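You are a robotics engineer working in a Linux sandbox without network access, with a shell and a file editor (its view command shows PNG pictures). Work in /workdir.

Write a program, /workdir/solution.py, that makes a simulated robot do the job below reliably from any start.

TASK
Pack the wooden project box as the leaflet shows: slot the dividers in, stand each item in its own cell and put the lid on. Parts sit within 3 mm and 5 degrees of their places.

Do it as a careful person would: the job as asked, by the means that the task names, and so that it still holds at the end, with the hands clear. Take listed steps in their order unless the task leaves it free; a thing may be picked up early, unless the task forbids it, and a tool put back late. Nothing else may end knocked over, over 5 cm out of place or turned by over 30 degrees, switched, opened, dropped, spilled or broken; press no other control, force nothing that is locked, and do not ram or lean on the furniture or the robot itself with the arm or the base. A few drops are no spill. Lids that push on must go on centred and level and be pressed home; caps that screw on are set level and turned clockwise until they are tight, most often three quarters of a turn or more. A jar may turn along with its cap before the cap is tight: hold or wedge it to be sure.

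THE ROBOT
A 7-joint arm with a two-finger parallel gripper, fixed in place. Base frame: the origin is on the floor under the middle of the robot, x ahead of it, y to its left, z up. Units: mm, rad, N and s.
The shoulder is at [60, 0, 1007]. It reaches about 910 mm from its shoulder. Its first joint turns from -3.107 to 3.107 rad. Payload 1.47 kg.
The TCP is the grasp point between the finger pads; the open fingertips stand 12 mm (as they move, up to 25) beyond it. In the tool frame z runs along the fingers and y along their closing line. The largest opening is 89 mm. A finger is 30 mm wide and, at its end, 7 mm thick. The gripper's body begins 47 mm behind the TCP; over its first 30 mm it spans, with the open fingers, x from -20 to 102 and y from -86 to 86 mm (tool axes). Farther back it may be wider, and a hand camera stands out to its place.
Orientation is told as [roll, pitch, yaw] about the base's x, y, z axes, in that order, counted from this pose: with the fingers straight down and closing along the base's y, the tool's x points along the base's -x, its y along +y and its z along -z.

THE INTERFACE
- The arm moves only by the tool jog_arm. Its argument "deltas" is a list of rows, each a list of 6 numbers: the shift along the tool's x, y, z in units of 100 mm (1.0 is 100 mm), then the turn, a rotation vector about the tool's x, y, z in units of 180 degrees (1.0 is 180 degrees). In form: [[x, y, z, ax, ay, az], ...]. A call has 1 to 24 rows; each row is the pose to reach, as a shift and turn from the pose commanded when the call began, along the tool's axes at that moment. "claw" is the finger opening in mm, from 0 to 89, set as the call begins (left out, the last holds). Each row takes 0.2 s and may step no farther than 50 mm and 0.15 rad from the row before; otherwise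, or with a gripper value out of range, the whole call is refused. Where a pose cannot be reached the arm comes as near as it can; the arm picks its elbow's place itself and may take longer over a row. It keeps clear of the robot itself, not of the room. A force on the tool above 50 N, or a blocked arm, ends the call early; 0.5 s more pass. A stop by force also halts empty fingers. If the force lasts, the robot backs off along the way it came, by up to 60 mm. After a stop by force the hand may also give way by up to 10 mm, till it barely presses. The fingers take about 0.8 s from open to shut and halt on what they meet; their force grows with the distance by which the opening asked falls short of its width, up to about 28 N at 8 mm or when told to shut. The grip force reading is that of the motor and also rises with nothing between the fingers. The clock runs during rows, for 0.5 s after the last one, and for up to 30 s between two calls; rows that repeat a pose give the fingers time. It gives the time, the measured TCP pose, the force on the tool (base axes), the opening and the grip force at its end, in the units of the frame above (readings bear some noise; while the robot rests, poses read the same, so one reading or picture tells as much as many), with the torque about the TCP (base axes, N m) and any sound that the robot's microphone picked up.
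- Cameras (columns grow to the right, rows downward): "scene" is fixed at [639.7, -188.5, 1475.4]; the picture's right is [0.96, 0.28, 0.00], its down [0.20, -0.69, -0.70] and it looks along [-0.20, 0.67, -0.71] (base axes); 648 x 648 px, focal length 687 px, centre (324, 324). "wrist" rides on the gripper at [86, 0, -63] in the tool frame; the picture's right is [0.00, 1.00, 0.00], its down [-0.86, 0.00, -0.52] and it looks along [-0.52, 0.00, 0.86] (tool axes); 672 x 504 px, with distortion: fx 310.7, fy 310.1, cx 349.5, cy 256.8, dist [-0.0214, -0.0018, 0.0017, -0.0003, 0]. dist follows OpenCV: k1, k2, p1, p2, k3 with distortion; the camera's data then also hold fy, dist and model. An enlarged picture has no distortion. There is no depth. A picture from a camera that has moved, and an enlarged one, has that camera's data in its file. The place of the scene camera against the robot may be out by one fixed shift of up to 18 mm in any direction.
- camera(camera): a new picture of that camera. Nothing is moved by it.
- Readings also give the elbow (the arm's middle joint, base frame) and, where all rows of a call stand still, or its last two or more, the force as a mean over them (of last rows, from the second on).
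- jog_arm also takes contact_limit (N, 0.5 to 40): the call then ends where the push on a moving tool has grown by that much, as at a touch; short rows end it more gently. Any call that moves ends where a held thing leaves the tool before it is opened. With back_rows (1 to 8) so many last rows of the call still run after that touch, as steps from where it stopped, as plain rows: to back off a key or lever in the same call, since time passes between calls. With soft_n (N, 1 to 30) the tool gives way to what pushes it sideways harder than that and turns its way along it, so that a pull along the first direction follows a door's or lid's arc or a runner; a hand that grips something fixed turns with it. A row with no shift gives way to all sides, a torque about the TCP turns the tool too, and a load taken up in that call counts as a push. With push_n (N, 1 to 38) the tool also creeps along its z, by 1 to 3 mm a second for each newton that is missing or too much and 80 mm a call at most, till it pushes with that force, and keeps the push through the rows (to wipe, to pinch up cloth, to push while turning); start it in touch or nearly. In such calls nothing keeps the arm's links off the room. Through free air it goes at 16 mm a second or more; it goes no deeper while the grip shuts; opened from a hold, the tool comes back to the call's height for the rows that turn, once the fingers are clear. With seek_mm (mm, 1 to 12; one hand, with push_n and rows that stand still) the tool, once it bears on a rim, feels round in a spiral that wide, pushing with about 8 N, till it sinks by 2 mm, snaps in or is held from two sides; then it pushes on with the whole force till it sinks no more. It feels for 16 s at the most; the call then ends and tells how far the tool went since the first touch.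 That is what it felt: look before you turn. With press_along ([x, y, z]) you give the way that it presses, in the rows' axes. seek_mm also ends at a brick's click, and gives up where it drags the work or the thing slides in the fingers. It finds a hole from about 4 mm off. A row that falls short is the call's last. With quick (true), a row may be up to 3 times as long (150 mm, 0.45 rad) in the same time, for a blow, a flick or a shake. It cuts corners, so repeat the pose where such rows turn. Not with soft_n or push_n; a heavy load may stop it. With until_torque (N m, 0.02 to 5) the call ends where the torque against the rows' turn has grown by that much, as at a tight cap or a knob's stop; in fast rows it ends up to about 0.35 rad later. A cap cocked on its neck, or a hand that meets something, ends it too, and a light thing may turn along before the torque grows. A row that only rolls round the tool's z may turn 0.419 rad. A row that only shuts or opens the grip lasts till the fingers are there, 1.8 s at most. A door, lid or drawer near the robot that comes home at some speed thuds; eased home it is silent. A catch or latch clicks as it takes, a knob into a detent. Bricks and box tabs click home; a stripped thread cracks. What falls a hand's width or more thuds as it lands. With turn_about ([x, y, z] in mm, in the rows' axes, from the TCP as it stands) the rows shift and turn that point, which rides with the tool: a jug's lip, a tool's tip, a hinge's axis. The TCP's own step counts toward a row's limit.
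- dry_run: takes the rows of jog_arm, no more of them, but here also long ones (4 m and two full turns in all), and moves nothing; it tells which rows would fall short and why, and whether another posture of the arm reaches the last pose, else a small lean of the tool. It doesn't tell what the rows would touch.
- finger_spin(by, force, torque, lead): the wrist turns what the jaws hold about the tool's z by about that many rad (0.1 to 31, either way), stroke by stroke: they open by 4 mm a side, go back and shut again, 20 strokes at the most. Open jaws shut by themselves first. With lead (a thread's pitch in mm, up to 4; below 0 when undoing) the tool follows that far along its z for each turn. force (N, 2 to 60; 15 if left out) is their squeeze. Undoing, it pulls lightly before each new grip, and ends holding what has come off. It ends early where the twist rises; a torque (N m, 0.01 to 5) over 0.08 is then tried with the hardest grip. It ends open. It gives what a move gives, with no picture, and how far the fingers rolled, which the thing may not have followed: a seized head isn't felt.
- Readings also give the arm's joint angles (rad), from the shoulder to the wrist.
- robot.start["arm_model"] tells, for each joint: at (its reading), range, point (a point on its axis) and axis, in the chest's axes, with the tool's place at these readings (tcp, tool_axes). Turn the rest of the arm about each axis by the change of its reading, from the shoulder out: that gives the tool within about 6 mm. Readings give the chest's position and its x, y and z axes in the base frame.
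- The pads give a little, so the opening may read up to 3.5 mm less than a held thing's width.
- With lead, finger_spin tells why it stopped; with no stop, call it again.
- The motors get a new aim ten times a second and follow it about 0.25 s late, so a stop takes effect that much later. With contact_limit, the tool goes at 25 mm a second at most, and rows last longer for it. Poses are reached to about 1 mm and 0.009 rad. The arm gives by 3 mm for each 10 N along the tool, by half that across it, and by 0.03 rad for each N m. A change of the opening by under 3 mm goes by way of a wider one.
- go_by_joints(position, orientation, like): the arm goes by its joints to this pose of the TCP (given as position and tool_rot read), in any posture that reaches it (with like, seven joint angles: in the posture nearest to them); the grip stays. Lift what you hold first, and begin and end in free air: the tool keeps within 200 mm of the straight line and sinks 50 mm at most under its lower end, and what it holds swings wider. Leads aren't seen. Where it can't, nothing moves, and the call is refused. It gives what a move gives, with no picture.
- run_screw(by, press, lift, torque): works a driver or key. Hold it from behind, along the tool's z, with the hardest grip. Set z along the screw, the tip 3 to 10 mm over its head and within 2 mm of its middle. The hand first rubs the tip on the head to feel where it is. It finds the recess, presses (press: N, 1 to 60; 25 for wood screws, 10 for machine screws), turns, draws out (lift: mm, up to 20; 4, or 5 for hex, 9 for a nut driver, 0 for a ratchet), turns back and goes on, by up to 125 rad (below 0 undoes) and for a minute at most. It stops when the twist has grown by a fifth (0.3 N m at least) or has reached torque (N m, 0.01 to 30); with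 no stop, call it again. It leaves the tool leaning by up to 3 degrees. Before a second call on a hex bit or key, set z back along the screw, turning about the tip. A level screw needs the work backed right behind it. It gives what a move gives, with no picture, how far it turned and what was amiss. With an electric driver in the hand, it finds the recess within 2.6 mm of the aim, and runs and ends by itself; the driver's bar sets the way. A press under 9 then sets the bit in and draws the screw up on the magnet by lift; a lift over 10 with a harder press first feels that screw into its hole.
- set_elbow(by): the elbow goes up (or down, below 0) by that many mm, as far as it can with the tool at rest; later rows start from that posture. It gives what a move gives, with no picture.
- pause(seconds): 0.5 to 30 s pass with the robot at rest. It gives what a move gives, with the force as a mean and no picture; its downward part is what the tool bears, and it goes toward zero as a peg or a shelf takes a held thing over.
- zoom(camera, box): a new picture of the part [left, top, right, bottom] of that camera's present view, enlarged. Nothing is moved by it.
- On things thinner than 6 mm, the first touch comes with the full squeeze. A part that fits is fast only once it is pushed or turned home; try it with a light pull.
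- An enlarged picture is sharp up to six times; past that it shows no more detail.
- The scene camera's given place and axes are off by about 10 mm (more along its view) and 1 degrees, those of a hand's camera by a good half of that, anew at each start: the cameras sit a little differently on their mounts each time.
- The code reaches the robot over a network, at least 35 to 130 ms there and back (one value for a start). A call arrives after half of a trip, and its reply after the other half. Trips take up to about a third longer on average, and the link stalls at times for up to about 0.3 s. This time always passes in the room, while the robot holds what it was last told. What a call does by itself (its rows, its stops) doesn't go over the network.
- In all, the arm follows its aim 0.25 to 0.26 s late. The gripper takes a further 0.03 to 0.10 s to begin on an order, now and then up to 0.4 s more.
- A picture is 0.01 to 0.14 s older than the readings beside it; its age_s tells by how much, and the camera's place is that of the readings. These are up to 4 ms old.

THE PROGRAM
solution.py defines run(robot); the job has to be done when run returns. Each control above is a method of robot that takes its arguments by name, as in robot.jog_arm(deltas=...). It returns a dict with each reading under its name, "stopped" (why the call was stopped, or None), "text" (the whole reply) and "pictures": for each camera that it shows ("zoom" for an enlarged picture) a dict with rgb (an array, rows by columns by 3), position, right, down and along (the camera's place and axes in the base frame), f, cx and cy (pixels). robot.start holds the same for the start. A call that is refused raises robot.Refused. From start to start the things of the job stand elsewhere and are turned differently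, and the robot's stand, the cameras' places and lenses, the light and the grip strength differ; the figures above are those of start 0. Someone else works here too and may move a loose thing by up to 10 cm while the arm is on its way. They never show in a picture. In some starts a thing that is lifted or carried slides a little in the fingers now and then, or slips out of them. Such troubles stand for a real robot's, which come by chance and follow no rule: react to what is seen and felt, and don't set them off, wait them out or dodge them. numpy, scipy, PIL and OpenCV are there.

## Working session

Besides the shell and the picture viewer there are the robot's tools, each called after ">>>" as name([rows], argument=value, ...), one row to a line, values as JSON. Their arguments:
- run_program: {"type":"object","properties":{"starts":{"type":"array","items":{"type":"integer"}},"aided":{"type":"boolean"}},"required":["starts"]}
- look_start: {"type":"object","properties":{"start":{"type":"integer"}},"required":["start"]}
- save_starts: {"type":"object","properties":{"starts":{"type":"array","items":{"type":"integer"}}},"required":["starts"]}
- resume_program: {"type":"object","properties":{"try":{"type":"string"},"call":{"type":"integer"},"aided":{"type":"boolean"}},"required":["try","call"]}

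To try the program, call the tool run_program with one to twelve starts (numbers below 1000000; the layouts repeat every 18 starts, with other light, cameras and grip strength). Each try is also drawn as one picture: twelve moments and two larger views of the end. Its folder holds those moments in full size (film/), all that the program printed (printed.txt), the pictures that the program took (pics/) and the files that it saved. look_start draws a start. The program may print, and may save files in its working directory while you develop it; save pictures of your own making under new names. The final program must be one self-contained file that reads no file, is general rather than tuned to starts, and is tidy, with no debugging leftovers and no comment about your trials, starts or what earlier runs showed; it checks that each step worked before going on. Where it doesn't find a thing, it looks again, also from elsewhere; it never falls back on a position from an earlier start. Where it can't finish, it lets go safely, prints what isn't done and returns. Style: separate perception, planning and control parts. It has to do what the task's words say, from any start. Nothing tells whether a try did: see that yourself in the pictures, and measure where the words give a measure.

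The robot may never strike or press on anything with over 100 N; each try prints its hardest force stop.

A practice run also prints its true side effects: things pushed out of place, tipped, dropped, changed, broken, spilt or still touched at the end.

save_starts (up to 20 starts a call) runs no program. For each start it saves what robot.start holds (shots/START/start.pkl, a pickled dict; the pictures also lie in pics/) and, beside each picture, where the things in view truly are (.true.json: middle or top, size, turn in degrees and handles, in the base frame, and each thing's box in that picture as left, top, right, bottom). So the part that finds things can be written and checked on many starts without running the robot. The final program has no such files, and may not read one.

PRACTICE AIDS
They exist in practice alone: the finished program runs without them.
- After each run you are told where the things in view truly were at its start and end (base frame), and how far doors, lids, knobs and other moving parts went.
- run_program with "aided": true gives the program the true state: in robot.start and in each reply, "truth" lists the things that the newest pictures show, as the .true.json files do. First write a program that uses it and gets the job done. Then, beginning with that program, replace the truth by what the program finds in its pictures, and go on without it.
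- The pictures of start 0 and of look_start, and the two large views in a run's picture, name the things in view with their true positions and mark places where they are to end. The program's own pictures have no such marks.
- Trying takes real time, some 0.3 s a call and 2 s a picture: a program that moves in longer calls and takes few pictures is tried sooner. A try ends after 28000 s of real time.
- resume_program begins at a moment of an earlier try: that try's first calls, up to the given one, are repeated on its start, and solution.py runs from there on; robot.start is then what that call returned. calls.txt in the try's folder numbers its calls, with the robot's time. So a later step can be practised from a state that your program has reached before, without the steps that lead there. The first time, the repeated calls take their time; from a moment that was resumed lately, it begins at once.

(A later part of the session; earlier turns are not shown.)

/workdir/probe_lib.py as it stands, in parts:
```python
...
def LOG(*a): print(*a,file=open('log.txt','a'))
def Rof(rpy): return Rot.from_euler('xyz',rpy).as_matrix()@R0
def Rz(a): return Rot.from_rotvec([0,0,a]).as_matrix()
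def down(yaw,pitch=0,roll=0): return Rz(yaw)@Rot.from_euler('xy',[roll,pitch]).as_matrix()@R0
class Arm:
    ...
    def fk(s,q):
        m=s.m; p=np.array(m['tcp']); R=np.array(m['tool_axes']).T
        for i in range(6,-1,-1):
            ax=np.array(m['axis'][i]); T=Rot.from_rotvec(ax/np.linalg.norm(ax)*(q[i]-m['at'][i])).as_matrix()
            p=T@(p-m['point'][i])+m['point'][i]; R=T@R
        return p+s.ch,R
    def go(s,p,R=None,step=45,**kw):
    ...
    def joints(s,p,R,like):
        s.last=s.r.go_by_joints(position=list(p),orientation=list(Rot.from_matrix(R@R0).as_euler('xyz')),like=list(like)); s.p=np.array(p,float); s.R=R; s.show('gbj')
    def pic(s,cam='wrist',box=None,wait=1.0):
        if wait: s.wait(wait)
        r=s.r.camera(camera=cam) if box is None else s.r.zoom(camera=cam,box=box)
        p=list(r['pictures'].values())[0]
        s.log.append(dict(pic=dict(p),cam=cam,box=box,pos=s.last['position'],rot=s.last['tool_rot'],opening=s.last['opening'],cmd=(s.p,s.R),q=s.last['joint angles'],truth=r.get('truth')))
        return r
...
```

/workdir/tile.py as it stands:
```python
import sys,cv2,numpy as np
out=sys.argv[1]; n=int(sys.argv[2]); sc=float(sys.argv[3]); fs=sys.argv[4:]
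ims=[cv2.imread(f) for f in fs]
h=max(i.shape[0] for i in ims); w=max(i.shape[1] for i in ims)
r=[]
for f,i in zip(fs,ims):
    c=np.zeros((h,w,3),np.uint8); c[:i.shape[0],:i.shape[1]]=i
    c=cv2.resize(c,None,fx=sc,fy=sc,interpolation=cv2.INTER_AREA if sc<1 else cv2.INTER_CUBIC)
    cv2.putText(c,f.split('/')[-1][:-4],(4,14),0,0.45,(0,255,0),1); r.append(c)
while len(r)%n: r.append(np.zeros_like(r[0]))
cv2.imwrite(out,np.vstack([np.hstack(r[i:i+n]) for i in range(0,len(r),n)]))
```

```bash
cd /workdir; d=$(ls -d runs/* | tail -1); cut -c1-1100 $d/log.txt | grep -v -e '^chest' -e '^elbow' -e '^torque' -e '^grasp_f' -e '^joint ang' -e '^time_s' -e '^tool_rot'
```

```text
[{'name': 'long divider', 'centre': [596.0, 221.0, 767.0], 'size': [214.0, 3.0, 36.0], 'yaw': -45.0, 'tilt': 0, 'foot_top_z': [749.0, 785.0]}, {'name': 'long divider', 'centre': [618.0, 243.0, 767.0], 'size': [214.0, 3.0, 36.0], 'yaw': -45.0, 'tilt': 0, 'foot_top_z': [749.0, 785.0]}, {'name': 'short divider', 'centre': [530.0, 155.0, 767.0], 'size': [156.0, 3.0, 36.0], 'yaw': -45.0, 'tilt': 0, 'foot_top_z': [749.0, 785.0]}, {'name': 'short divider', 'centre': [552.0, 177.0, 767.0], 'size': [156.0, 3.0, 36.0], 'yaw': -45.0, 'tilt': 0, 'foot_top_z': [749.0, 785.0]}, {'name': 'short divider', 'centre': [574.0, 199.0, 767.0], 'size': [156.0, 3.0, 36.0], 'yaw': -45.0, 'tilt': 0, 'foot_top_z': [749.0, 785.0]}, {'name': 'small dye bottle', 'centre': [222.0, 570.0, 778.0], 'size': [33.0, 33.0, 59.0], 'yaw': -3.0, 'tilt': 0, 'foot_top_z': [749.0, 808.0]}, {'name': 'small dye bottle', 'centre': [224.0, 452.0, 778.0], 'size': [33.0, 33.0, 59.0], 'yaw': 75.0, 'tilt': 0, 'foot_top_z': [749.0, 808.0]}, {'name': 'small dye bottle', 'centre': [295.0, 346.0, 778.0], 'size': [33.0, 33.0, 59.0], 'yaw':
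[{'name': 'long divider', 'centre': [596.0, 221.0, 767.0], 'size': [214.0, 3.0, 36.0], 'yaw': -45.0, 'tilt': 0, 'foot_top_z': [749.0, 785.0]}, {'name': 'long divider', 'centre': [618.0, 243.0, 767.0], 'size': [214.0, 3.0, 36.0], 'yaw': -45.0, 'tilt': 0, 'foot_top_z': [749.0, 785.0]}, {'name': 'short divider', 'centre': [530.0, 155.0, 767.0], 'size': [156.0, 3.0, 36.0], 'yaw': -45.0, 'tilt': 0, 'foot_top_z': [749.0, 785.0]}, {'name': 'short divider', 'centre': [552.0, 177.0, 767.0], 'size': [156.0, 3.0, 36.0], 'yaw': -45.0, 'tilt': 0, 'foot_top_z': [749.0, 785.0]}, {'name': 'short divider', 'centre': [574.0, 199.0, 767.0], 'size': [156.0, 3.0, 36.0], 'yaw': -45.0, 'tilt': 0, 'foot_top_z': [749.0, 785.0]}, {'name': 'small dye bottle', 'centre': [222.0, 570.0, 778.0], 'size': [33.0, 33.0, 59.0], 'yaw': -3.0, 'tilt': 0, 'foot_top_z': [749.0, 808.0]}, {'name': 'small dye bottle', 'centre': [224.0, 452.0, 778.0], 'size': [33.0, 33.0, 59.0], 'yaw': 75.0, 'tilt': 0, 'foot_top_z': [749.0, 808.0]}, {'name': 'small dye bottle', 'centre': [295.0, 346.0, 778.0], 'size': [33.0, 33.0, 59.0], 'yaw':
[{'name': 'long divider', 'centre': [596.0, 221.0, 767.0], 'size': [214.0, 3.0, 36.0], 'yaw': -45.0, 'tilt': 0, 'foot_top_z': [749.0, 785.0]}, {'name': 'long divider', 'centre': [618.0, 243.0, 767.0], 'size': [214.0, 3.0, 36.0], 'yaw': -45.0, 'tilt': 0, 'foot_top_z': [749.0, 785.0]}, {'name': 'short divider', 'centre': [530.0, 155.0, 767.0], 'size': [156.0, 3.0, 36.0], 'yaw': -45.0, 'tilt': 0, 'foot_top_z': [749.0, 785.0]}, {'name': 'short divider', 'centre': [552.0, 177.0, 767.0], 'size': [156.0, 3.0, 36.0], 'yaw': -45.0, 'tilt': 0, 'foot_top_z': [749.0, 785.0]}, {'name': 'short divider', 'centre': [574.0, 199.0, 767.0], 'size': [156.0, 3.0, 36.0], 'yaw': -45.0, 'tilt': 0, 'foot_top_z': [749.0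, 785.0]}, {'name': 'small dye bottle', 'centre': [222.0, 570.0, 778.0], 'size': [33.0, 33.0, 59.0], 'yaw': -3.0, 'tilt': 0, 'foot_top_z': [749.0, 808.0]}, {'name': 'small dye bottle', 'centre': [224.0, 452.0, 778.0], 'size': [33.0, 33.0, 59.0], 'yaw': 75.0, 'tilt': 0, 'foot_top_z': [749.0, 808.0]}, {'name': 'small dye bottle', 'centre': [295.0, 346.0, 778.0], 'size': [33.0, 33.0, 59.0], 'yaw':
[{'name': 'long divider', 'centre': [596.0, 221.0, 767.0], 'size': [214.0, 3.0, 36.0], 'yaw': -45.0, 'tilt': 0, 'foot_top_z': [749.0, 785.0]}, {'name': 'long divider', 'centre': [618.0, 243.0, 767.0], 'size': [214.0, 3.0, 36.0], 'yaw': -45.0, 'tilt': 0, 'foot_top_z': [749.0, 785.0]}, {'name': 'short divider', 'centre': [530.0, 155.0, 767.0], 'size': [156.0, 3.0, 36.0], 'yaw': -45.0, 'tilt': 0, 'foot_top_z': [749.0, 785.0]}, {'name': 'short divider', 'centre': [552.0, 177.0, 767.0], 'size': [156.0, 3.0, 36.0], 'yaw': -45.0, 'tilt': 0, 'foot_top_z': [749.0, 785.0]}, {'name': 'short divider', 'centre': [574.0, 199.0, 767.0], 'size': [156.0, 3.0, 36.0], 'yaw': -45.0, 'tilt': 0, 'foot_top_z': [749.0, 785.0]}, {'name': 'small dye bottle', 'centre': [222.0, 570.0, 778.0], 'size': [33.0, 33.0, 59.0], 'yaw': -3.0, 'tilt': 0, 'foot_top_z': [749.0, 808.0]}, {'name': 'small dye bottle', 'centre': [224.0, 452.0, 778.0], 'size': [33.0, 33.0, 59.0], 'yaw': 75.0, 'tilt': 0, 'foot_top_z': [749.0, 808.0]}, {'name': 'small dye bottle', 'centre': [295.0, 346.0, 778.0], 'size': [33.0, 33.0, 59.0], 'yaw':
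[{'name': 'long divider', 'centre': [596.0, 221.0, 767.0], 'size': [214.0, 3.0, 36.0], 'yaw': -45.0, 'tilt': 0, 'foot_top_z': [749.0, 785.0]}, {'name': 'long divider', 'centre': [618.0, 243.0, 767.0], 'size': [214.0, 3.0, 36.0], 'yaw': -45.0, 'tilt': 0, 'foot_top_z': [749.0, 785.0]}, {'name': 'short divider', 'centre': [530.0, 155.0, 767.0], 'size': [156.0, 3.0, 36.0], 'yaw': -45.0, 'tilt': 0, 'foot_top_z': [749.0, 785.0]}, {'name': 'short divider', 'centre': [552.0, 177.0, 767.0], 'size': [156.0, 3.0, 36.0], 'yaw': -45.0, 'tilt': 0, 'foot_top_z': [749.0, 785.0]}, {'name': 'short divider', 'centre': [574.0, 199.0, 767.0], 'size': [156.0, 3.0, 36.0], 'yaw': -45.0, 'tilt': 0, 'foot_top_z': [749.0, 785.0]}, {'name': 'small dye bottle', 'centre': [222.0, 570.0, 778.0], 'size': [33.0, 33.0, 59.0], 'yaw': -3.0, 'tilt': 0, 'foot_top_z': [749.0, 808.0]}, {'name': 'small dye bottle', 'centre': [224.0, 452.0, 778.0], 'size': [33.0, 33.0, 59.0], 'yaw': 75.0, 'tilt': 0, 'foot_top_z': [749.0, 808.0]}, {'name': 'small dye bottle', 'centre': [295.0, 346.0, 778.0], 'size': [33.0, 33.0, 59.0], 'yaw':
gbj 8.1 [-0.1  0.   0.4] [-4. -1.  2.] [-1.442, -1.408, 0.941, 1.567, 1.368, 2.19, 2.367] fk [ 0.3  0.1 -0.3] [-0.3, 0.5, 0.3] 89.1
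position: [410.2, 367.3, 1050.4]
force: [-0.3, 0.5, 0.3]
opening: 89.1
  pause 9.2 [-0.1  0.   0.3] [-3. -0.  2.] [-1.442, -1.407, 0.941, 1.567, 1.368, 2.19, 2.367] fk [0.3 0.1 0.1] [0.8, 0.0, 0.9] 89.1
  pause 10.3 [-0.1  0.   0.3] [-3. -0.  2.] [-1.442, -1.407, 0.941, 1.567, 1.368, 2.19, 2.367] fk [0.3 0.1 0.1] [0.1, 0.4, -0.3] 89.1
  pause 11.4 [-0.1  0.   0.3] [-3. -0.  2.] [-1.442, -1.407, 0.941, 1.567, 1.368, 2.19, 2.367] fk [0.3 0.1 0.1] [-0.7, -0.3, 0.1] 89.1
  pause 12.5 [-0.1  0.   0.3] [-3. -0.  2.] [-1.442, -1.407, 0.941, 1.567, 1.368, 2.19, 2.367] fk [0.3 0.1 0.1] [-0.2, 0.3, -0.1] 89.1
  pause 14.1 [-0.1  0.   0.3] [-3. -0.  2.] [-1.442, -1.407, 0.941, 1.567, 1.368, 2.19, 2.367] fk [0.3 0.1 0.1] [-0.3, 0.5, 0.8] 89.1
jog 15.6 [ 3.3  0.1 -2. ] [-3. -0.  2.] [-1.424, -1.597, 1.115, 1.663, 1.552, 2.028, 2.41] fk [-0.5 -0.  -0.3] [0.6, -0.4, -0.2] 89.1
  pause 16.7 [ 3.3  0.  -1.8] [-3. -0.  2.] [-1.424, -1.597, 1.114, 1.663, 1.552, 2.026, 2.41] fk [0.1 0.1 0. ] [0.5, 0.2, 0.3] 89.1
  pause 17.8 [ 3.3  0.  -1.8] [-3. -0.  2.] [-1.424, -1.597, 1.114, 1.663, 1.552, 2.026, 2.41] fk [0.1 0.1 0. ] [0.2, 0.9, -0.2] 89.1
  pause 18.9 [ 3.3  0.1 -1.8] [-3. -0.  2.] [-1.424, -1.597, 1.114, 1.663, 1.552, 2.026, 2.41] fk [0.1 0.  0. ] [0.6, -0.9, 0.0] 89.1
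  pause 19.9 [ 3.3  0.  -1.8] [-4. -1.  2.] [-1.424, -1.597, 1.114, 1.663, 1.552, 2.026, 2.41] fk [0.1 0.1 0. ] [-0.3, 0.2, -0.5] 89.1
  pause 21.5 [ 3.3  0.1 -1.8] [-3. -0.  2.] [-1.424, -1.597, 1.114, 1.663, 1.552, 2.026, 2.41] fk [0.1 0.  0. ] [0.4, 0.2, -0.1] 89.1
jog 24.1 [-29.9 -29.2  -8.7] [ 140. -140.    1.] [-2.094, -1.314, 1.328, 0.457, 1.597, 2.203, 2.897] fk [-0.4  0.   0.6] [-0.2, -0.4, 0.3] 89.1
position: [486.5, 444.2, 941.3]
force: [-0.2, -0.4, 0.3]
opening: 89.1
out of reach, approached as far as the arm can: row 3 (row 3: the arm is stretched; short by 15.0 mm and 0.07 rad)
joints allow a turn about the tool's z of: [0.175, -5.934]
  pause 25.7 [-0.1  0.3  0. ] [-0. -0.  1.] [-2.094, -1.314, 1.328, 0.457, 1.597, 2.201, 2.896] fk [0.1 0.  0.6] [0.4, 0.3, 0.5] 89.1
jog 29.7 [ 0.9 -0.3  2. ] [-5.  5. -2.] [-1.681, -1.484, 1.201, 1.349, 1.559, 1.957, 0.951] fk [-0.3  0.3 -0.7] [0.0, 0.2, 0.4] 89.1
  pause 31.3 [ 0.9 -0.2  2. ] [-6.  4. -2.] [-1.681, -1.484, 1.201, 1.349, 1.559, 1.957, 0.951] fk [-0.3  0.2 -0.7] [0.2, -0.6, -0.6] 89.1
jog 33.8 [-1.5 -0.2  1.4] [-4.  3. -2.] [-1.344, -1.475, 1.096, 1.791, 1.562, 1.958, 1.876] fk [ 0.1 -0.  -0.3] [-0.6, -0.7, 0.5] 89.1
  pause 35.4 [-1.2 -0.3  1.4] [-4.  3. -2.] [-1.346, -1.473, 1.096, 1.791, 1.562, 1.958, 1.876] fk [ 0.5 -0.6  0.3] [0.2, 0.4, -0.5] 89.1
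jog 37.9 [-0.1 -0.3  2.4] [-2.  3.  0.] [-1.311, -1.587, 1.031, 1.784, 1.515, 1.909, 2.901] fk [ 0.4 -0.7 -0.2] [-0.6, 0.5, 0.5] 89.1
  pause 39.5 [-0.1 -0.3  2.4] [-3.  2.  2.] [-1.311, -1.587, 1.031, 1.784, 1.515, 1.909, 2.899] fk [ 0.4 -0.7 -0.2] [0.2, 0.4, 0.0] 89.1
jog 40.6 [ -0.3 -75.3  46.2] [ -36. -177.  874.] [-1.323, -1.576, 1.049, 1.737, 1.513, 1.913, 3.053] fk [ 0.1 -0.2  0.2] [-0.9, -0.5, 0.7] 89.1
position: [438.3, 405.1, 976.2]
force: [-0.9, -0.5, 0.7]
opening: 89.1
out of reach, approached as far as the arm can: row 2 (row 2: joint 7 at its end (1 is at the shoulder); short by 12.0 mm and 0.122 rad)
joints allow a turn about the tool's z of: [0.0, -6.109]
  pause 42.2 [ 0.   0.  -0.1] [-1. -0.  1.] [-1.323, -1.576, 1.049, 1.737, 1.515, 1.913, 3.051] fk [0.1 0.3 0.3] [-0.6, 0.2, -0.2] 89.1
jog 44.1 [ 0.1  1.5 -2. ] [-4.  1. -1.] [-1.248, -1.618, 1.04, 1.477, 1.367, 1.979, 2.674] fk [-0.1 -0.1 -0.3] [0.0, 0.4, -1.3] 89.1
  pause 45.6 [ 0.1  1.4 -2. ] [-1.  1. -1.] [-1.248, -1.616, 1.04, 1.477, 1.367, 1.979, 2.676] fk [-0.1  0.1  0.4] [0.6, 0.4, -0.9] 89.1
jog 47.5 [0.5 0.2 1. ] [ 1.  5. -1.] [-1.747, -1.318, 1.278, 1.508, 1.518, 2.117, 2.251] fk [-0.4  0.2 -0.5] [0.1, 0.0, 0.1] 89.1
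  pause 49.1 [0.1 0.6 0.8] [-2.  2. -3.] [-1.745, -1.319, 1.276, 1.51, 1.518, 2.115, 2.251] fk [ 0.2 -0.2 -0. ] [-0.6, 0.1, 0.6] 89.1
jog 50.8 [ 1.6 -1.2  1.3] [-4.  1. -3.] [-1.822, -1.52, 1.257, 1.669, 1.482, 1.878, 1.988] fk [ 0.2 -0.2 -0.4] [-0.8, 0.2, 0.3] 89.1
  pause 52.4 [ 1.4 -0.7  1.4] [-4.  1. -3.] [-1.82, -1.52, 1.255, 1.669, 1.482, 1.878, 1.99] fk [0.2 0.3 0.4] [-0.5, -0.9, 0.0] 89.1
jog 54.9 [-1.   0.9  0.3] [ -3.   4. 494.] [-1.82, -1.548, 1.234, 1.676, 1.504, 1.904, 3.061] fk [-0.2  0.1  0.1] [-0.6, -0.5, -0.8] 89.1
position: [579.0, 198.5, 900.3]
force: [-0.6, -0.5, -0.8]
opening: 89.1
out of reach, approached as far as the arm can: row 9 (row 9: joint 7 at its end (1 is at the shoulder); short by 0.0 mm and 0.105 rad)
joints allow a turn about the tool's z of: [0.0, -6.109]
  pause 56.5 [0. 0. 0.] [0. 0. 1.] [-1.82, -1.546, 1.234, 1.676, 1.504, 1.904, 3.061] fk [-0.1  0.3  0.7] [0.5, -0.3, 0.1] 89.1
jog 58.6 [-68.3 -57.3 -12. ] [  -1.   -6. -389.] [-2.56, -1.344, 1.412, 0.321, 1.646, 1.831, 2.997] fk [0.1 0.1 0.6] [0.0, 0.1, 0.4] 89.1
position: [702.6, 288.8, 918.0]
force: [0.0, 0.1, 0.4]
opening: 89.1
out of reach, approached as far as the arm can: row 6 (row 6: the arm is stretched; short by 28.0 mm and 0.122 rad)
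joints allow a turn about the tool's z of: [0.0, -6.109]
  pause 60.2 [ 0.   0.3 -0.2] [0. 0. 0.] [-2.56, -1.346, 1.412, 0.321, 1.646, 1.831, 2.998] fk [-0.  -0.3 -0.6] [0.4, -1.9, 0.3] 89.1
jog 63.6 [0.4 4.6 2. ] [-2.  5.  2.] [-1.107, -1.489, 1.059, 1.534, 1.497, 2.089, 2.813] fk [-0.4  0.   0.5] [0.2, -0.4, -0.3] 89.1
  pause 65.2 [0.5 4.5 2. ] [-1.  6. -0.] [-1.107, -1.489, 1.059, 1.536, 1.497, 2.089, 2.815] fk [-0.1 -0.3  0.5] [-0.3, -0.9, -0.1] 89.1
jog 66.9 [-0.5  1.8 -1.5] [2. 5. 0.] [-1.468, -1.388, 1.161, 1.34, 1.286, 2.265, 2.525] fk [-0.2  0.2 -0.1] [0.6, 0.3, 0.6] 89.1
  pause 68.5 [-0.8  2.1 -1.5] [2. 2. 1.] [-1.466, -1.388, 1.161, 1.342, 1.286, 2.264, 2.527] fk [-0.2  0.2 -0.1] [0.8, -0.6, -0.2] 89.1
jog 71.8 [1.2 2.2 1.6] [ 0.  3. -1.] [-1.222, -1.414, 1.257, 1.236, 1.522, 1.918, 1.438] fk [ 0.5 -0.1  0.2] [-0.1, 0.0, 0.7] 89.1
  pause 73.4 [1.2 2.1 1.3] [ 0.  3. -1.] [-1.222, -1.415, 1.257, 1.236, 1.522, 1.918, 1.438] fk [ 0.5 -0.   0.1] [-0.7, -0.7, 0.0] 89.1
jog 76.7 [-1.   0.4  1.5] [-1.  5. -0.] [-1.525, -1.482, 1.292, 1.422, 1.524, 1.866, 2.529] fk [-1.   0.9 -0.4] [0.3, -0.2, 0.2] 89.1
jog 77.7 [-0.8  0.5  1.7] [1. 5. 3.] [-1.503, -1.552, 1.325, 1.473, 1.576, 1.822, 2.519] fk [-0.2 -0.1 -0.3] [0.3, -0.8, 0.3] 89.1
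  pause 79.3 [-0.8  0.5  2. ] [1. 5. 3.] [-1.503, -1.552, 1.325, 1.473, 1.576, 1.822, 2.519] fk [-0.2 -0.1 -0.6] [-0.3, 0.6, 0.8] 89.1
jog 81.5 [-1.2  3.3  0.9] [0. 4. 1.] [-1.527, -1.485, 1.29, 1.414, 1.529, 1.864, 1.752] fk [-0.3  0.7 -0. ] [-0.2, 0.5, -0.1] 89.1
jog 83.5 [0.3 3.6 1.3] [-2.  4.  3.] [-1.51, -1.55, 1.328, 1.457, 1.576, 1.819, 0.956] fk [-0.1 -0.4 -0.6] [0.1, 0.3, -0.8] 89.1
  pause 85.0 [0.1 3.7 1.3] [-2.  4.  1.] [-1.51, -1.55, 1.328, 1.457, 1.576, 1.819, 0.958] fk [ 0.1 -0.5 -0.6] [-0.5, -0.1, 0.2] 89.1
jog 89.0 [ 0.1  2.4 -3.6] [  0.   0. 262.] [-1.525, -1.492, 1.295, 1.422, 1.532, 1.855, 3.058] fk [-0.1  0.4  0. ] [-0.4, -0.3, 0.2] 89.1
position: [481.1, 440.4, 896.4]
force: [-0.4, -0.3, 0.2]
opening: 89.1
out of reach, approached as far as the arm can: row 16 (row 16: joint 7 at its end (1 is at the shoulder); short by 2.0 mm and 0.122 rad)
joints allow a turn about the tool's z of: [0.0, -6.109]
jog 89.8 [ 0.1  2.4 36.4] [   0.    0. 1049.] [-1.525, -1.492, 1.295, 1.422, 1.532, 1.855, 3.056] fk [-0.1  0.4  0. ] [-0.2, -1.0, -0.4] 89.1
position: [481.1, 440.4, 896.4]
force: [-0.2, -1.0, -0.4]
opening: 89.1
out of reach, approached as far as the arm can: row 1 (row 1: joint 7 at its end (1 is at the shoulder); short by 4.0 mm and 0.14 rad)
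joints allow a turn about the tool's z of: [0.0, -6.109]
  pause 91.5 [0.  0.  0.1] [0. 0. 0.] [-1.525, -1.492, 1.295, 1.422, 1.532, 1.855, 3.056] fk [-0.1  0.4 -0.1] [0.8, 0.4, 0.3] 89.1
jog 95.9 [ 0.3 -3.2  1.1] [-1.  4. -7.] [-1.658, -1.583, 1.136, 1.515, 0.934, 1.728, 1.072] fk [-0.1  0.  -0.2] [-0.1, -0.4, -0.2] 89.1
  pause 97.5 [ 0.3 -3.2  1.1] [-1.  4. -7.] [-1.658, -1.581, 1.136, 1.515, 0.934, 1.728, 1.072] fk [-0.1  0.   0.3] [0.4, 1.3, -0.3] 89.1
jog 99.9 [ 0.3 -3.2  1.1] [-1.  4. -7.] [-1.658, -1.581, 1.136, 1.515, 0.934, 1.728, 1.072] fk [-0.1  0.   0.3] [0.2, -0.1, 0.6] 39.9
  pause 101.5 [ 0.3 -3.2  1.1] [-1.  4. -7.] [-1.658, -1.581, 1.136, 1.515, 0.934, 1.728, 1.072] fk [-0.1  0.   0.3] [0.8, 0.1, 2.4] 39.9
jog 103.7 [ 0.3 -3.2  1.1] [-1.  4. -7.] [-1.658, -1.581, 1.136, 1.515, 0.934, 1.728, 1.072] fk [-0.1  0.   0.3] [-0.7, -0.7, -0.2] 20.0
  pause 105.3 [ 0.3 -3.2  1.1] [-1.  4. -7.] [-1.658, -1.581, 1.136, 1.515, 0.934, 1.728, 1.072] fk [-0.1  0.   0.3] [-0.3, 0.2, 0.3] 20.0
jog 107.5 [ 0.3 -3.2  1.1] [-1.  4. -7.] [-1.658, -1.581, 1.136, 1.515, 0.934, 1.728, 1.072] fk [-0.1  0.   0.3] [-0.3, 0.7, -1.4] 0.0
  pause 109.1 [ 0.3 -3.2  1.1] [-1.  4. -7.] [-1.658, -1.581, 1.136, 1.515, 0.934, 1.728, 1.072] fk [-0.1  0.   0.3] [0.2, -0.5, 0.7] 0.0
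jog 113.3 [-1.4 -2.  -0.4] [ 1.  3. -6.] [-1.73, -1.721, 0.979, 1.506, 1.087, 1.852, 2.576] fk [-0.   0.5  0.6] [-0.8, -0.4, -0.6] 0.0
  pause 114.9 [-1.4 -2.  -0.4] [ 1.  3. -6.] [-1.73, -1.721, 0.979, 1.508, 1.087, 1.852, 2.576] fk [-0.2 -0.2  0.6] [-1.2, 0.2, 0.6] 0.0
jog 117.5 [-1.4 -2.  -0.4] [ 1.  3. -6.] [-1.73, -1.721, 0.979, 1.508, 1.087, 1.852, 2.576] fk [-0.2 -0.2  0.6] [0.0, -0.4, 0.3] 89.0
  pause 119.1 [-1.4 -2.  -0.4] [ 1.  3. -6.] [-1.73, -1.721, 0.979, 1.506, 1.087, 1.852, 2.576] fk [-0.   0.5  0.6] [0.7, -0.3, -0.2] 89.0
jog 121.4 [-0.5 -2.4  0.5] [-2.  5. -3.] [-1.244, -1.689, 1.134, 2.131, 1.431, 2.007, 2.122] fk [ 0.1 -0.2 -0.1] [-0.5, -0.4, -0.5] 0.3
jog 123.2 [ 0.5 -2.5 -1.4] [-3.  3. -3.] [-1.087, -1.707, 1.452, 2.213, 1.607, 1.751, 2.213] fk [-0.2 -0.  -0.2] [-0.5, 0.0, -0.2] 0.3
jog 126.2 [-1.  -0.5 18.3] [-1.  4. -3.] [-1.072, -1.653, 1.503, 2.215, 1.593, 1.677, 2.218] fk [ 0.1 -0.4 -0.3] [-0.4, -0.1, 1.4] 0.3
position: [389.0, 299.5, 773.3]
force: [-0.4, -0.1, 1.4]
opening: 0.3
joints allow a turn about the tool's z of: [0.698, -5.236]
stopped in row 12: the force on the tool changed by as much as was asked; the commanded pose now lies on the row's line, as far along as the tool got
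  pause 127.8 [ 0.2 -0.1  0. ] [-1. -1.  0.] [-1.072, -1.653, 1.503, 2.215, 1.593, 1.677, 2.218] fk [-0.1 -0.3 -0.3] [-0.3, -0.6, 0.6] 0.3
jog 129.0 [ 0.2 -0.1  0. ] [-1. -1.  0.] [-1.072, -1.653, 1.503, 2.215, 1.593, 1.677, 2.218] fk [-0.1 -0.3 -0.3] [0.0, 0.3, 0.1] 0.3
jog 130.6 [ 0.2 -0.1 -0.5] [-1. -1.  0.] [-1.072, -1.653, 1.503, 2.215, 1.593, 1.677, 2.218] fk [-0.1 -0.3 -0.3] [-0.5, -0.5, 0.5] 0.3
jog 132.2 [ 0.   0.7 -0.9] [-1. -1.  0.] [-1.072, -1.651, 1.503, 2.213, 1.592, 1.677, 2.222] fk [-0.2 -0.2 -0.3] [-0.5, -0.4, 0.5] 0.3
jog 133.8 [ 0.   0.7 -1.4] [-1. -1.  0.] [-1.072, -1.651, 1.503, 2.213, 1.592, 1.677, 2.222] fk [-0.2 -0.2 -0.3] [0.5, -0.1, -0.5] 0.3
jog 134.8 [-0.1  0.9 -0.4] [-1. -1.  0.] [-1.073, -1.644, 1.489, 2.213, 1.578, 1.682, 2.22] fk [ 0.2 -0.7  0.1] [-0.6, 0.1, -0.2] 0.3
jog 136.2 [-0.3  0.3 -0.8] [-1.  4. -3.] [-1.077, -1.637, 1.478, 2.208, 1.567, 1.686, 2.218] fk [0.3 0.2 0.5] [-0.2, -0.4, 0.1] 10.0
jog 138.8 [ 0.   0.4 19.2] [-3.  3. -3.] [-1.075, -1.642, 1.504, 2.21, 1.587, 1.669, 2.22] fk [0.2 0.  0. ] [-1.2, 0.3, 0.4] 10.0
position: [390.0, 300.4, 774.2]
force: [-1.2, 0.3, 0.4]
opening: 10.0
joints allow a turn about the tool's z of: [0.698, -5.236]
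stopped in row 10: the force on the tool changed by as much as was asked; the commanded pose now lies on the row's line, as far along as the tool got
  pause 140.4 [0. 0. 0.] [0. 0. 0.] [-1.075, -1.642, 1.504, 2.21, 1.587, 1.669, 2.222] fk [0.2 0.  0. ] [0.2, -0.5, -0.2] 10.0
jog 141.5 [0. 0. 0.] [0. 0. 0.] [-1.075, -1.642, 1.504, 2.21, 1.587, 1.669, 2.222] fk [0.2 0.  0. ] [0.2, 0.6, 0.0] 10.0
jog 143.2 [ 0.   0.  -0.5] [0. 0. 0.] [-1.075, -1.642, 1.504, 2.21, 1.587, 1.669, 2.222] fk [0.2 0.  0. ] [0.1, 0.0, 0.1] 10.0
jog 144.8 [ 0.2 -0.8 -1.2] [0. 0. 0.] [-1.075, -1.641, 1.504, 2.211, 1.587, 1.669, 2.218] fk [-0.1  0.6  0.3] [-0.4, -0.1, 0.4] 10.0
jog 146.3 [ 0.  -0.7 -0.4] [0. 0. 0.] [-1.075, -1.641, 1.503, 2.211, 1.583, 1.67, 2.218] fk [-0.1 -0.3 -0.6] [-0.6, -0.5, 0.2] 10.0
jog 147.3 [0.9 0.4 0.5] [0. 0. 0.] [-1.079, -1.632, 1.489, 2.204, 1.569, 1.676, 2.22] fk [-0.4  0.4  0. ] [-0.7, 0.7, 0.1] 10.0
jog 148.7 [-0.3 -0.7  0.4] [ 1. -6.  6.] [-1.068, -1.628, 1.48, 2.218, 1.566, 1.672, 2.208] fk [-0.1  1.   0.5] [-0.6, 0.0, -0.6] 19.9
jog 151.3 [ 0.3  0.2 19.3] [ 1. -6.  6.] [-1.068, -1.632, 1.51, 2.217, 1.585, 1.651, 2.211] fk [ 0.  -0.2 -0.2] [0.5, 0.3, 0.7] 19.9
position: [390.3, 300.2, 774.3]
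force: [0.5, 0.3, 0.7]
opening: 19.9
joints allow a turn about the tool's z of: [0.698, -5.236]
stopped in row 10: the force on the tool changed by as much as was asked; the commanded pose now lies on the row's line, as far along as the tool got
  pause 152.9 [0. 0. 0.] [0. 0. 0.] [-1.066, -1.634, 1.51, 2.218, 1.585, 1.651, 2.211] fk [-0.3 -0.3 -0.4] [0.3, -0.8, -0.5] 19.9
jog 154.1 [0. 0. 0.] [0. 0. 0.] [-1.066, -1.634, 1.51, 2.218, 1.585, 1.651, 2.211] fk [-0.3 -0.3 -0.4] [-0.5, 0.0, 0.7] 19.9
jog 155.7 [ 0.  -1.  -0.5] [0. 0. 0.] [-1.068, -1.632, 1.51, 2.218, 1.585, 1.651, 2.21] fk [ 0.1  0.4 -0.1] [1.0, 0.3, -0.6] 19.9
jog 157.2 [-0.4  0.1  0.1] [0. 0. 0.] [-1.066, -1.632, 1.506, 2.217, 1.583, 1.653, 2.211] fk [0.  0.5 0.3] [-0.9, 0.6, 0.5] 19.9
jog 158.8 [ 0.1 -0.9 -0.5] [0. 0. 0.] [-1.068, -1.63, 1.508, 2.218, 1.583, 1.651, 2.208] fk [ 0.   0.5 -0.1] [0.2, -0.6, -0.1] 19.9
jog 159.8 [ 1.3 -0.9 -0.6] [0. 0. 0.] [-1.072, -1.625, 1.496, 2.215, 1.571, 1.656, 2.208] fk [-0.   0.1  0.3] [-0.4, 0.4, 0.4] 19.9
jog 161.2 [ 0.1 -1.3 -0.4] [-1.  1. -3.] [-1.075, -1.614, 1.487, 2.211, 1.555, 1.667, 2.215] fk [-0.5  1.   0.1] [-0.4, -0.6, -1.8] 30.0
jog 163.9 [-0.7 -1.2 18.9] [-3.  3. -3.] [-1.07, -1.621, 1.513, 2.217, 1.574, 1.649, 2.217] fk [-0.1 -0.4  0.2] [-0.1, -0.4, -0.3] 30.0
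position: [389.3, 298.8, 773.9]
force: [-0.1, -0.4, -0.3]
opening: 30.0
joints allow a turn about the tool's z of: [0.698, -5.236]
stopped in row 10: the force on the tool changed by as much as was asked; the commanded pose now lies on the row's line, as far along as the tool got
  pause 165.5 [0.  0.2 0. ] [ 1. -1. -0.] [-1.07, -1.621, 1.513, 2.217, 1.574, 1.648, 2.217] fk [ 0.2 -0.6  0.3] [-0.6, -0.7, -0.4] 30.0
jog 166.7 [0.  0.2 0. ] [ 1. -1. -0.] [-1.07, -1.621, 1.513, 2.217, 1.574, 1.648, 2.217] fk [ 0.2 -0.6  0.3] [0.5, 0.9, -0.3] 30.0
jog 168.2 [1.  0.3 0.5] [0. 0. 0.] [-1.073, -1.618, 1.511, 2.213, 1.573, 1.649, 2.217] fk [-0.2  0.6  0.4] [-0.6, 0.5, -0.3] 30.0
jog 169.8 [1.  0.3 0. ] [0. 0. 0.] [-1.073, -1.618, 1.511, 2.213, 1.573, 1.649, 2.217] fk [-0.2  0.6  0.4] [-0.2, 0.0, -1.6] 30.0
jog 171.4 [ 1.   0.3 -0.5] [0. 0. 0.] [-1.073, -1.618, 1.511, 2.213, 1.573, 1.649, 2.217] fk [-0.2  0.6  0.4] [-0.4, -0.4, 0.8] 30.0
jog 172.4 [0.7 1.1 0.1] [ 1. -1. -0.] [-1.073, -1.611, 1.499, 2.21, 1.56, 1.655, 2.218] fk [-0.4  0.8  0.3] [-0.6, 0.0, 0.0] 30.0
jog 173.8 [ 0.5 -0.1  0.1] [ 6. -4. -3.] [-1.072, -1.606, 1.491, 2.217, 1.557, 1.653, 2.213] fk [ 0.2 -0.5 -0.2] [0.4, -0.9, -0.1] 40.0
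jog 176.7 [ 0.5  0.  18.3] [ 6. -4. -1.] [-1.068, -1.611, 1.52, 2.218, 1.578, 1.632, 2.215] fk [0.  0.2 0.2] [-0.2, 1.2, -0.3] 40.0
position: [390.5, 300.0, 773.3]
force: [-0.2, 1.2, -0.3]
opening: 40.0
joints allow a turn about the tool's z of: [0.698, -5.236]
stopped in row 11: the force on the tool changed by as much as was asked; the commanded pose now lies on the row's line, as far along as the tool got
  pause 178.2 [-0.1  0.   0. ] [0. 0. 0.] [-1.068, -1.611, 1.52, 2.218, 1.58, 1.632, 2.215] fk [0.2 0.7 0.2] [0.1, 0.4, 0.4] 40.0
jog 179.4 [-0.1  0.   0. ] [0. 0. 0.] [-1.068, -1.611, 1.52, 2.218, 1.58, 1.632, 2.215] fk [0.2 0.7 0.2] [-0.1, 0.1, 0.0] 40.0
jog 181.0 [-0.5  1.1 -0.7] [0. 0. 0.] [-1.066, -1.611, 1.52, 2.218, 1.58, 1.632, 2.218] fk [-0.   0.3  0.4] [-1.2, 0.0, -0.5] 40.0
jog 182.7 [-0.5  1.1 -1.2] [0. 0. 0.] [-1.066, -1.611, 1.52, 2.218, 1.58, 1.632, 2.218] fk [-0.   0.3  0.4] [-0.3, 0.2, -0.5] 40.0
jog 184.2 [-0.5  1.1 -1.7] [0. 0. 0.] [-1.066, -1.611, 1.52, 2.218, 1.58, 1.632, 2.218] fk [-0.   0.3  0.4] [-0.4, -0.8, 0.0] 40.0
jog 185.2 [-0.5  0.7 -0.6] [ 0. -0. -2.] [-1.066, -1.602, 1.508, 2.218, 1.566, 1.637, 2.217] fk [-0.5  0.7 -0. ] [0.1, 0.0, -0.7] 40.0
jog 186.6 [-0.2  1.7 -0.4] [ 4.  4. -1.] [-1.075, -1.592, 1.496, 2.208, 1.546, 1.649, 2.218] fk [-0.2 -0.4 -0. ] [0.4, -0.1, 0.4] 49.9
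jog 189.8 [-0.3 -0.2 16.9] [ 1.  1. -1.] [-1.07, -1.6, 1.527, 2.213, 1.569, 1.625, 2.215] fk [0.1 0.7 0.2] [0.7, -0.9, -0.1] 49.9
position: [389.7, 299.8, 771.9]
force: [0.7, -0.9, -0.1]
opening: 49.9
joints allow a turn about the tool's z of: [0.698, -5.236]
stopped in row 13: the force on the tool changed by as much as was asked; the commanded pose now lies on the row's line, as far along as the tool got
  pause 191.4 [ 0.   0.9 -0.2] [0. 0. 0.] [-1.07, -1.599, 1.527, 2.211, 1.569, 1.625, 2.218] fk [-0.1  0.9  0.5] [0.5, 0.8, 0.6] 49.9
jog 192.6 [ 0.1  0.9 -0.2] [0. 0. 0.] [-1.07, -1.6, 1.527, 2.213, 1.569, 1.625, 2.217] fk [-0.  -0.2  0.4] [0.6, 0.2, -0.2] 49.9
jog 194.1 [ 0.1  0.4 -0.3] [0. 0. 0.] [-1.07, -1.599, 1.527, 2.213, 1.567, 1.625, 2.217] fk [-0.2  0.   0.1] [-0.5, 1.0, 0.3] 49.9
jog 195.7 [ 0.1  0.4 -0.8] [0. 0. 0.] [-1.07, -1.599, 1.527, 2.213, 1.567, 1.625, 2.217] fk [-0.2  0.   0.1] [-0.9, 0.9, -0.2] 49.9
jog 197.3 [ 1.1  0.6 -0.2] [0. 0. 0.] [-1.073, -1.597, 1.525, 2.21, 1.566, 1.625, 2.217] fk [-0.2  0.5  0. ] [-0.5, -0.5, -0.3] 49.9
jog 198.3 [ 1.4  0.6 -1. ] [0. 0. 0.] [-1.075, -1.592, 1.515, 2.21, 1.555, 1.628, 2.217] fk [ 0.4 -0.6  0.5] [0.0, -0.8, 0.1] 49.9
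jog 199.7 [-1.1 -0.5 -0.4] [0. 0. 0.] [-1.145, -1.463, 1.248, 2.145, 1.3, 1.78, 2.164] fk [ 0.2 -0.5 -0.4] [0.3, -0.5, -0.4] 49.9
```

```bash
cd /workdir; sed -i '1a np.set_printoptions(suppress=True,linewidth=200)' ba0.py; python3 ba0.py runs/004_start0/probe.pkl 18 | head -24; python3 -c "
import pickle
L=pickle.load(open('runs/004_start0/probe.pkl','rb'))
seen={}
for l in L:
    for t in l['truth'] or []: seen[t['name']]=t
for k,t in seen.items():
    if not any(w in k for w in ('divider','bottle','spool','tin','wax','slick')): print(t)
"
```

```text
[ 85.9    0.22 -62.73] [-0.4257 -0.4279  1.5271]
[ 86.11   0.44 -63.03] [-0.4257 -0.4283  1.5277]
[ 86.27   0.46 -63.2 ] [-0.425  -0.4261  1.5288]
[ 85.86  -0.32 -62.83] [-0.4262 -0.4261  1.5292]
[ 85.9    0.05 -62.83] [-0.4253 -0.4267  1.5274]
[ 86.14   0.18 -62.98] [-0.4262 -0.427   1.5276]
[ 85.95   0.35 -62.73] [-0.4258 -0.4273  1.5288]
[ 85.58   0.34 -63.34] [-0.4235 -0.4257  1.5291]
[ 85.54   0.13 -63.13] [-0.424  -0.4258  1.5282]
[ 85.75   0.29 -62.94] [-0.4248 -0.4264  1.5276]
[ 86.11   0.01 -63.13] [-0.4269 -0.4265  1.5283]
[ 86.02   0.27 -63.05] [-0.4256 -0.4266  1.5284]
[ 86.02   0.22 -63.37] [-0.4238 -0.4271  1.5272]
[ 85.91   0.29 -63.34] [-0.4242 -0.426   1.5275]
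[ 85.93  -0.27 -63.37] [-0.4243 -0.4255  1.5289]
[ 85.96   0.26 -63.14] [-0.425  -0.428   1.5288]
[ 86.27  -0.12 -62.99] [-0.4248 -0.4248  1.5287]
[ 85.79   0.3  -63.  ] [-0.4257 -0.4263  1.5299]
9481
[-2.55 -4.72 -1.08 -0.1   1.18 -0.34] 0.28852612939145666 [0.04 0.06 0.06 0.01 0.01 0.01]
[-2.56 -4.76 -1.37 -0.12  1.18 -0.33 -0.13] 0.2861716181421135 [0.04 0.06 0.1  0.01 0.01 0.01 0.03]
[-2.56 -4.81 -1.5  -0.02  1.17 -0.33 -0.1   0.04  0.42] 0.28631742715994785 [0.04 0.07 0.1  0.02 0.02 0.01 0.03 0.07 0.08]
[-2.17 -3.62 -3.68 -0.48  1.07 -0.39 -0.64 -0.14 -0.97] 0.25034573378611485
[[  0.     0.49   0.93   0.16  -0.04   0.09]
```

```bash
cd /workdir; cat > k.py <<'E'
from probe_lib import *
np.set_printoptions(suppress=True,linewidth=200,precision=3)
class Rb: start=pickle.load(open('shots/0/start.pkl','rb'))
a=Arm(Rb)
print(a.fk([.8,-.2,0,1.5,0,1.7,0])); print(a.fk([0]*7))
for i in range(18):
    s=pickle.load(open(f'shots/{i}/start.pkl','rb')); w=s['pictures']['wrist']; R=Rof(s['tool_rot'])
    print(i,s['joint angles'],s['tool_rot'],w['f'],w['cx'],w['cy'],w['dist'][:2],R.T@(w['position']-s['position']),R.T@w['along'],w['rgb'].shape[:2])
E
python3 k.py; d=runs/004_start0/pics; f=($(ls $d/*zoom.png)); python3 tile.py v/a.png 3 0.7 ${f[@]: -6}
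```

```text
(array([ 347.406,  295.973, 1237.358]), array([[ 0.69 ,  0.717,  0.098],
       [ 0.71 , -0.697,  0.101],
       [ 0.141,  0.   , -0.99 ]]))
(array([ -40.895,    0.078, 1889.508]), array([[-1., -0.,  0.],
       [ 0., -1., -0.],
       [ 0., -0.,  1.]]))
0 [1.3, -0.843, -0.773, 2.15, -0.55, 1.655, -2.468] [0.0, 0.0, 0.0] 310.7 349.5 256.8 [-0.021 -0.002] [ 86.2   0.5 -63.2] [-0.518 -0.001  0.856] (504, 672)
1 [1.237, -0.637, -0.621, 2.04, -0.354, 1.639, -2.45] [0.0, 0.0, 0.0] 310.7 349.5 256.8 [-0.021 -0.002] [ 86.2   0.3 -63. ] [-0.518 -0.001  0.855] (504, 672)
2 [1.515, -0.401, 0.009, 2.257, 0.003, 1.286, -1.62] [0.0, 0.0, 0.0] 310.7 349.5 256.8 [-0.021 -0.002] [ 86.    0.2 -63.1] [-0.518  0.     0.856] (504, 672)
3 [1.23, -0.923, -0.862, 2.183, -0.653, 1.649, -2.583] [0.0, 0.0, 0.0] 310.7 349.5 256.8 [-0.021 -0.002] [ 85.9  -0.3 -62.9] [-0.518 -0.001  0.856] (504, 672)
4 [1.136, -0.281, -0.546, 2.068, -0.148, 1.318, -2.496] [0.0, 0.0, 0.0] 310.7 349.5 256.8 [-0.021 -0.002] [ 86.6   0.3 -63. ] [-0.517  0.001  0.856] (504, 672)
5 [0.946, -0.319, -0.668, 2.175, -0.208, 1.229, -2.768] [0.0, 0.0, 0.0] 310.7 349.5 256.8 [-0.021 -0.002] [ 86.4   0.4 -63.1] [-0.517 -0.     0.856] (504, 672)
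6 [1.634, -0.555, -1.248, 1.911, -0.529, 1.445, -2.628] [-0.002, 0.0, 0.0] 310.7 349.5 256.8 [-0.021 -0.002] [ 86.4    -0.127 -63.3  ] [-0.517 -0.     0.856] (504, 672)
7 [1.372, -0.906, -0.848, 2.107, -0.639, 1.705, -2.478] [0.0, 0.0, 0.0] 310.7 349.5 256.8 [-0.021 -0.002] [ 86.    0.3 -63.1] [-0.517  0.002  0.856] (504, 672)
8 [1.475, -0.672, -0.803, 2.108, -0.464, 1.541, -2.334] [0.0, 0.0, 0.0] 310.7 349.5 256.8 [-0.021 -0.002] [ 85.7   0.2 -63. ] [-0.516 -0.001  0.857] (504, 672)
9 [1.424, 0.115, 0.005, 1.682, 0.0, 1.346, -1.712] [0.0, 0.0, 0.0] 310.7 349.5 256.8 [-0.021 -0.002] [ 86.2  -0.1 -63. ] [-0.516 -0.001  0.856] (504, 672)
10 [1.639, -0.394, -1.054, 2.051, -0.353, 1.309, -2.428] [0.0, 0.0, 0.0] 310.7 349.5 256.8 [-0.021 -0.002] [ 86.4  -0.5 -62.9] [-0.516  0.001  0.856] (504, 672)
11 [1.169, -0.48, -0.506, 2.023, -0.225, 1.548, -2.424] [0.0, 0.0, 0.0] 310.7 349.5 256.8 [-0.021 -0.002] [ 85.9  -0.2 -63.1] [-0.516  0.     0.856] (504, 672)
12 [0.686, 0.028, 0.035, 1.81, -0.002, 1.304, -2.421] [0.0, 0.0, 0.0] 310.7 349.5 256.8 [-0.021 -0.002] [ 85.9   0.2 -63.1] [-0.518 -0.     0.855] (504, 672)
13 [1.21, -0.644, -0.618, 2.173, -0.356, 1.522, -2.429] [0.0, 0.0, 0.0] 310.7 349.5 256.8 [-0.021 -0.002] [ 85.9  -0.1 -63. ] [-0.517 -0.001  0.856] (504, 672)
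14 [1.541, -0.506, -1.004, 2.147, -0.436, 1.309, -2.423] [0.0, 0.0, 0.0] 310.7 349.5 256.8 [-0.021 -0.002] [ 85.7   0.2 -63. ] [-0.517 -0.     0.856] (504, 672)
15 [1.119, 0.049, -0.002, 1.819, 0.0, 1.274, -2.025] [0.0, 0.0, 0.0] 310.7 349.5 256.8 [-0.021 -0.002] [ 86.3   0.5 -63.1] [-0.517 -0.001  0.856] (504, 672)
16 [1.354, -0.166, 0.012, 1.894, 0.002, 1.414, -1.777] [0.0, 0.0, 0.0] 310.7 349.5 256.8 [-0.021 -0.002] [ 86.    0.3 -63.1] [-0.517 -0.     0.856] (504, 672)
17 [0.923, -0.244, -0.314, 2.049, -0.077, 1.326, -2.505] [0.0, 0.0, 0.0] 310.7 349.5 256.8 [-0.021 -0.002] [ 86.2   0.6 -63.4] [-0.518 -0.002  0.855] (504, 672)
```

View /workdir/v/a.png

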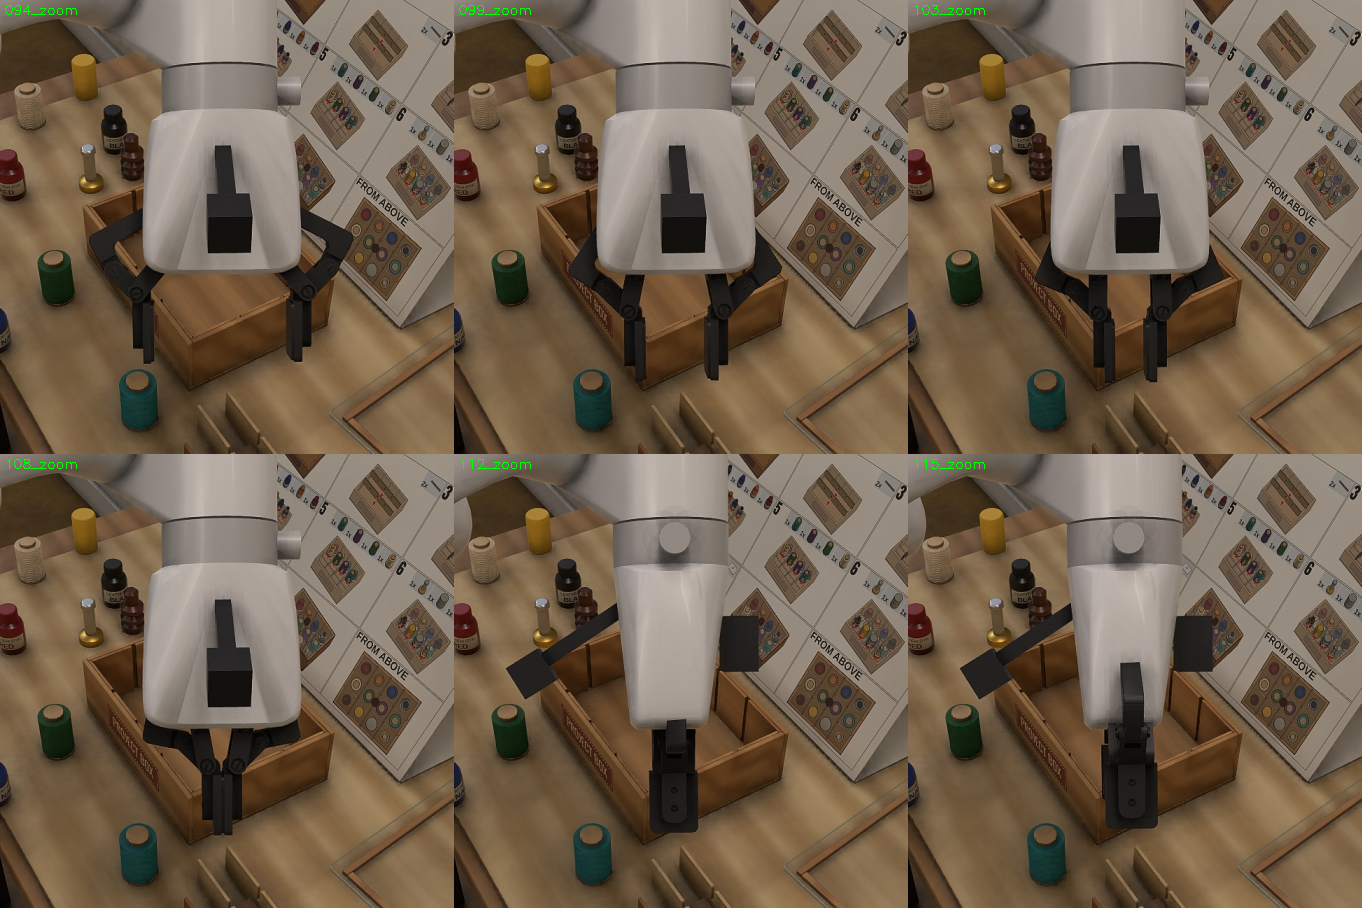

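```bash
cd /workdir; cat >> probe_lib.py <<'E'
MOUNT=np.array([86,0.1,-63.]); 
def head(psi,tilt=0,tdir=0):
    return Rot.from_rotvec(tilt*np.array([np.sin(tdir),-np.cos(tdir),0])).as_matrix()@down(psi+np.pi)
def ik(a,p,R):
    az=np.arctan2(p[1],p[0]-60); psi=np.arctan2(R[1,0],R[0,0])
    def f(x):
        P,Q=a.fk([x[0],x[1],0,*x[2:]]); return np.r_[P-p,200*Rot.from_matrix(Q@R.T).as_rotvec()]
    r=least_squares(f,[az,.3,1.5,0,1.3,(az-psi+np.pi)%(2*np.pi)-np.pi]); x=r.x
    return [x[0],x[1],0,*x[2:]],np.abs(r.fun).max()
def view(a,target,dist,R,box=(0,0,672,504)):
    al=R@np.array([-.517,0,.856]); p=target-al*dist-R@MOUNT
    q,e=ik(a,p,R); LOG('view',np.round(p),np.round(q,2),round(e,1))
    if e>1: return
    a.go(p,R); a.pic(box=list(box),wait=.5)
def frame(robot):
    t=[t for t in robot.start['truth'] if t['name']=='long divider'][1]; y=np.radians(t['yaw'])+np.pi/2
    fw=np.array([np.cos(y),np.sin(y),0]); lf=np.cross(Z,fw); c=np.array(t['centre'])+41*fw+235*lf; c[2]=0
    return c,y,fw,lf
def unfold(a,c):
    az=np.arctan2(c[1],c[0]-60); p=np.array([60+430*np.cos(az),430*np.sin(az),1100]); R=head(az)
    a.joints(p,R,ik(a,p,R)[0]); return az
E
cat probe_lib.py > solution.py; cat >> solution.py <<'E'
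def run(robot):
    a=Arm(robot); c,y,fw,lf=frame(robot); az=unfold(a,c); B=c+800*Z
    view(a,B,430,head(az,.35,az))
    view(a,B,270,head(y)); view(a,B,270,head(y+1.57)); view(a,B,270,head(y,.6,y)); view(a,B,270,head(y-1.57)); view(a,B,270,head(y-1.57,.5,y-1.57));view(a,B,270,head(y,-.2,y)); view(a,B,270,head(y+1.57,.5,y+1.57))
    for psi in (y+1.57,y,y-1.57):
        view(a,B,220,head(psi,.25,psi))
        for bx in ([120,60,360,240],[340,60,580,240],[120,200,360,380],[340,200,580,380]): a.pic(box=bx,wait=0)
    a.go(c+880*Z,head(y)); n0=len(a.log)
    bx=[230,120,470,300]
    a.pic(box=bx)
    for k in range(10): a.go(a.p+.3*lf); a.pic(box=bx,wait=0)
    for k in range(10): a.go(a.p-2*Z); a.pic(box=bx,wait=0)
    for k in range(10): a.go(a.p,Rz(.002)@a.R); a.pic(box=bx,wait=0)
    LOG('updown')
    for k in range(6): a.go(a.p+20*Z); a.go(a.p-20*Z,step=2,contact_limit=1.5)
    LOG('far')
    for k in range(3): a.go(a.p+200*lf+40*Z,head(y+1)); a.go(a.p-100*fw); a.go(a.p-200*lf-40*Z+100*fw,head(y))
    a.go(a.p+100*Z)
    pickle.dump(a.log,open('probe.pkl','wb'))
E
```

```text
(no output)
```

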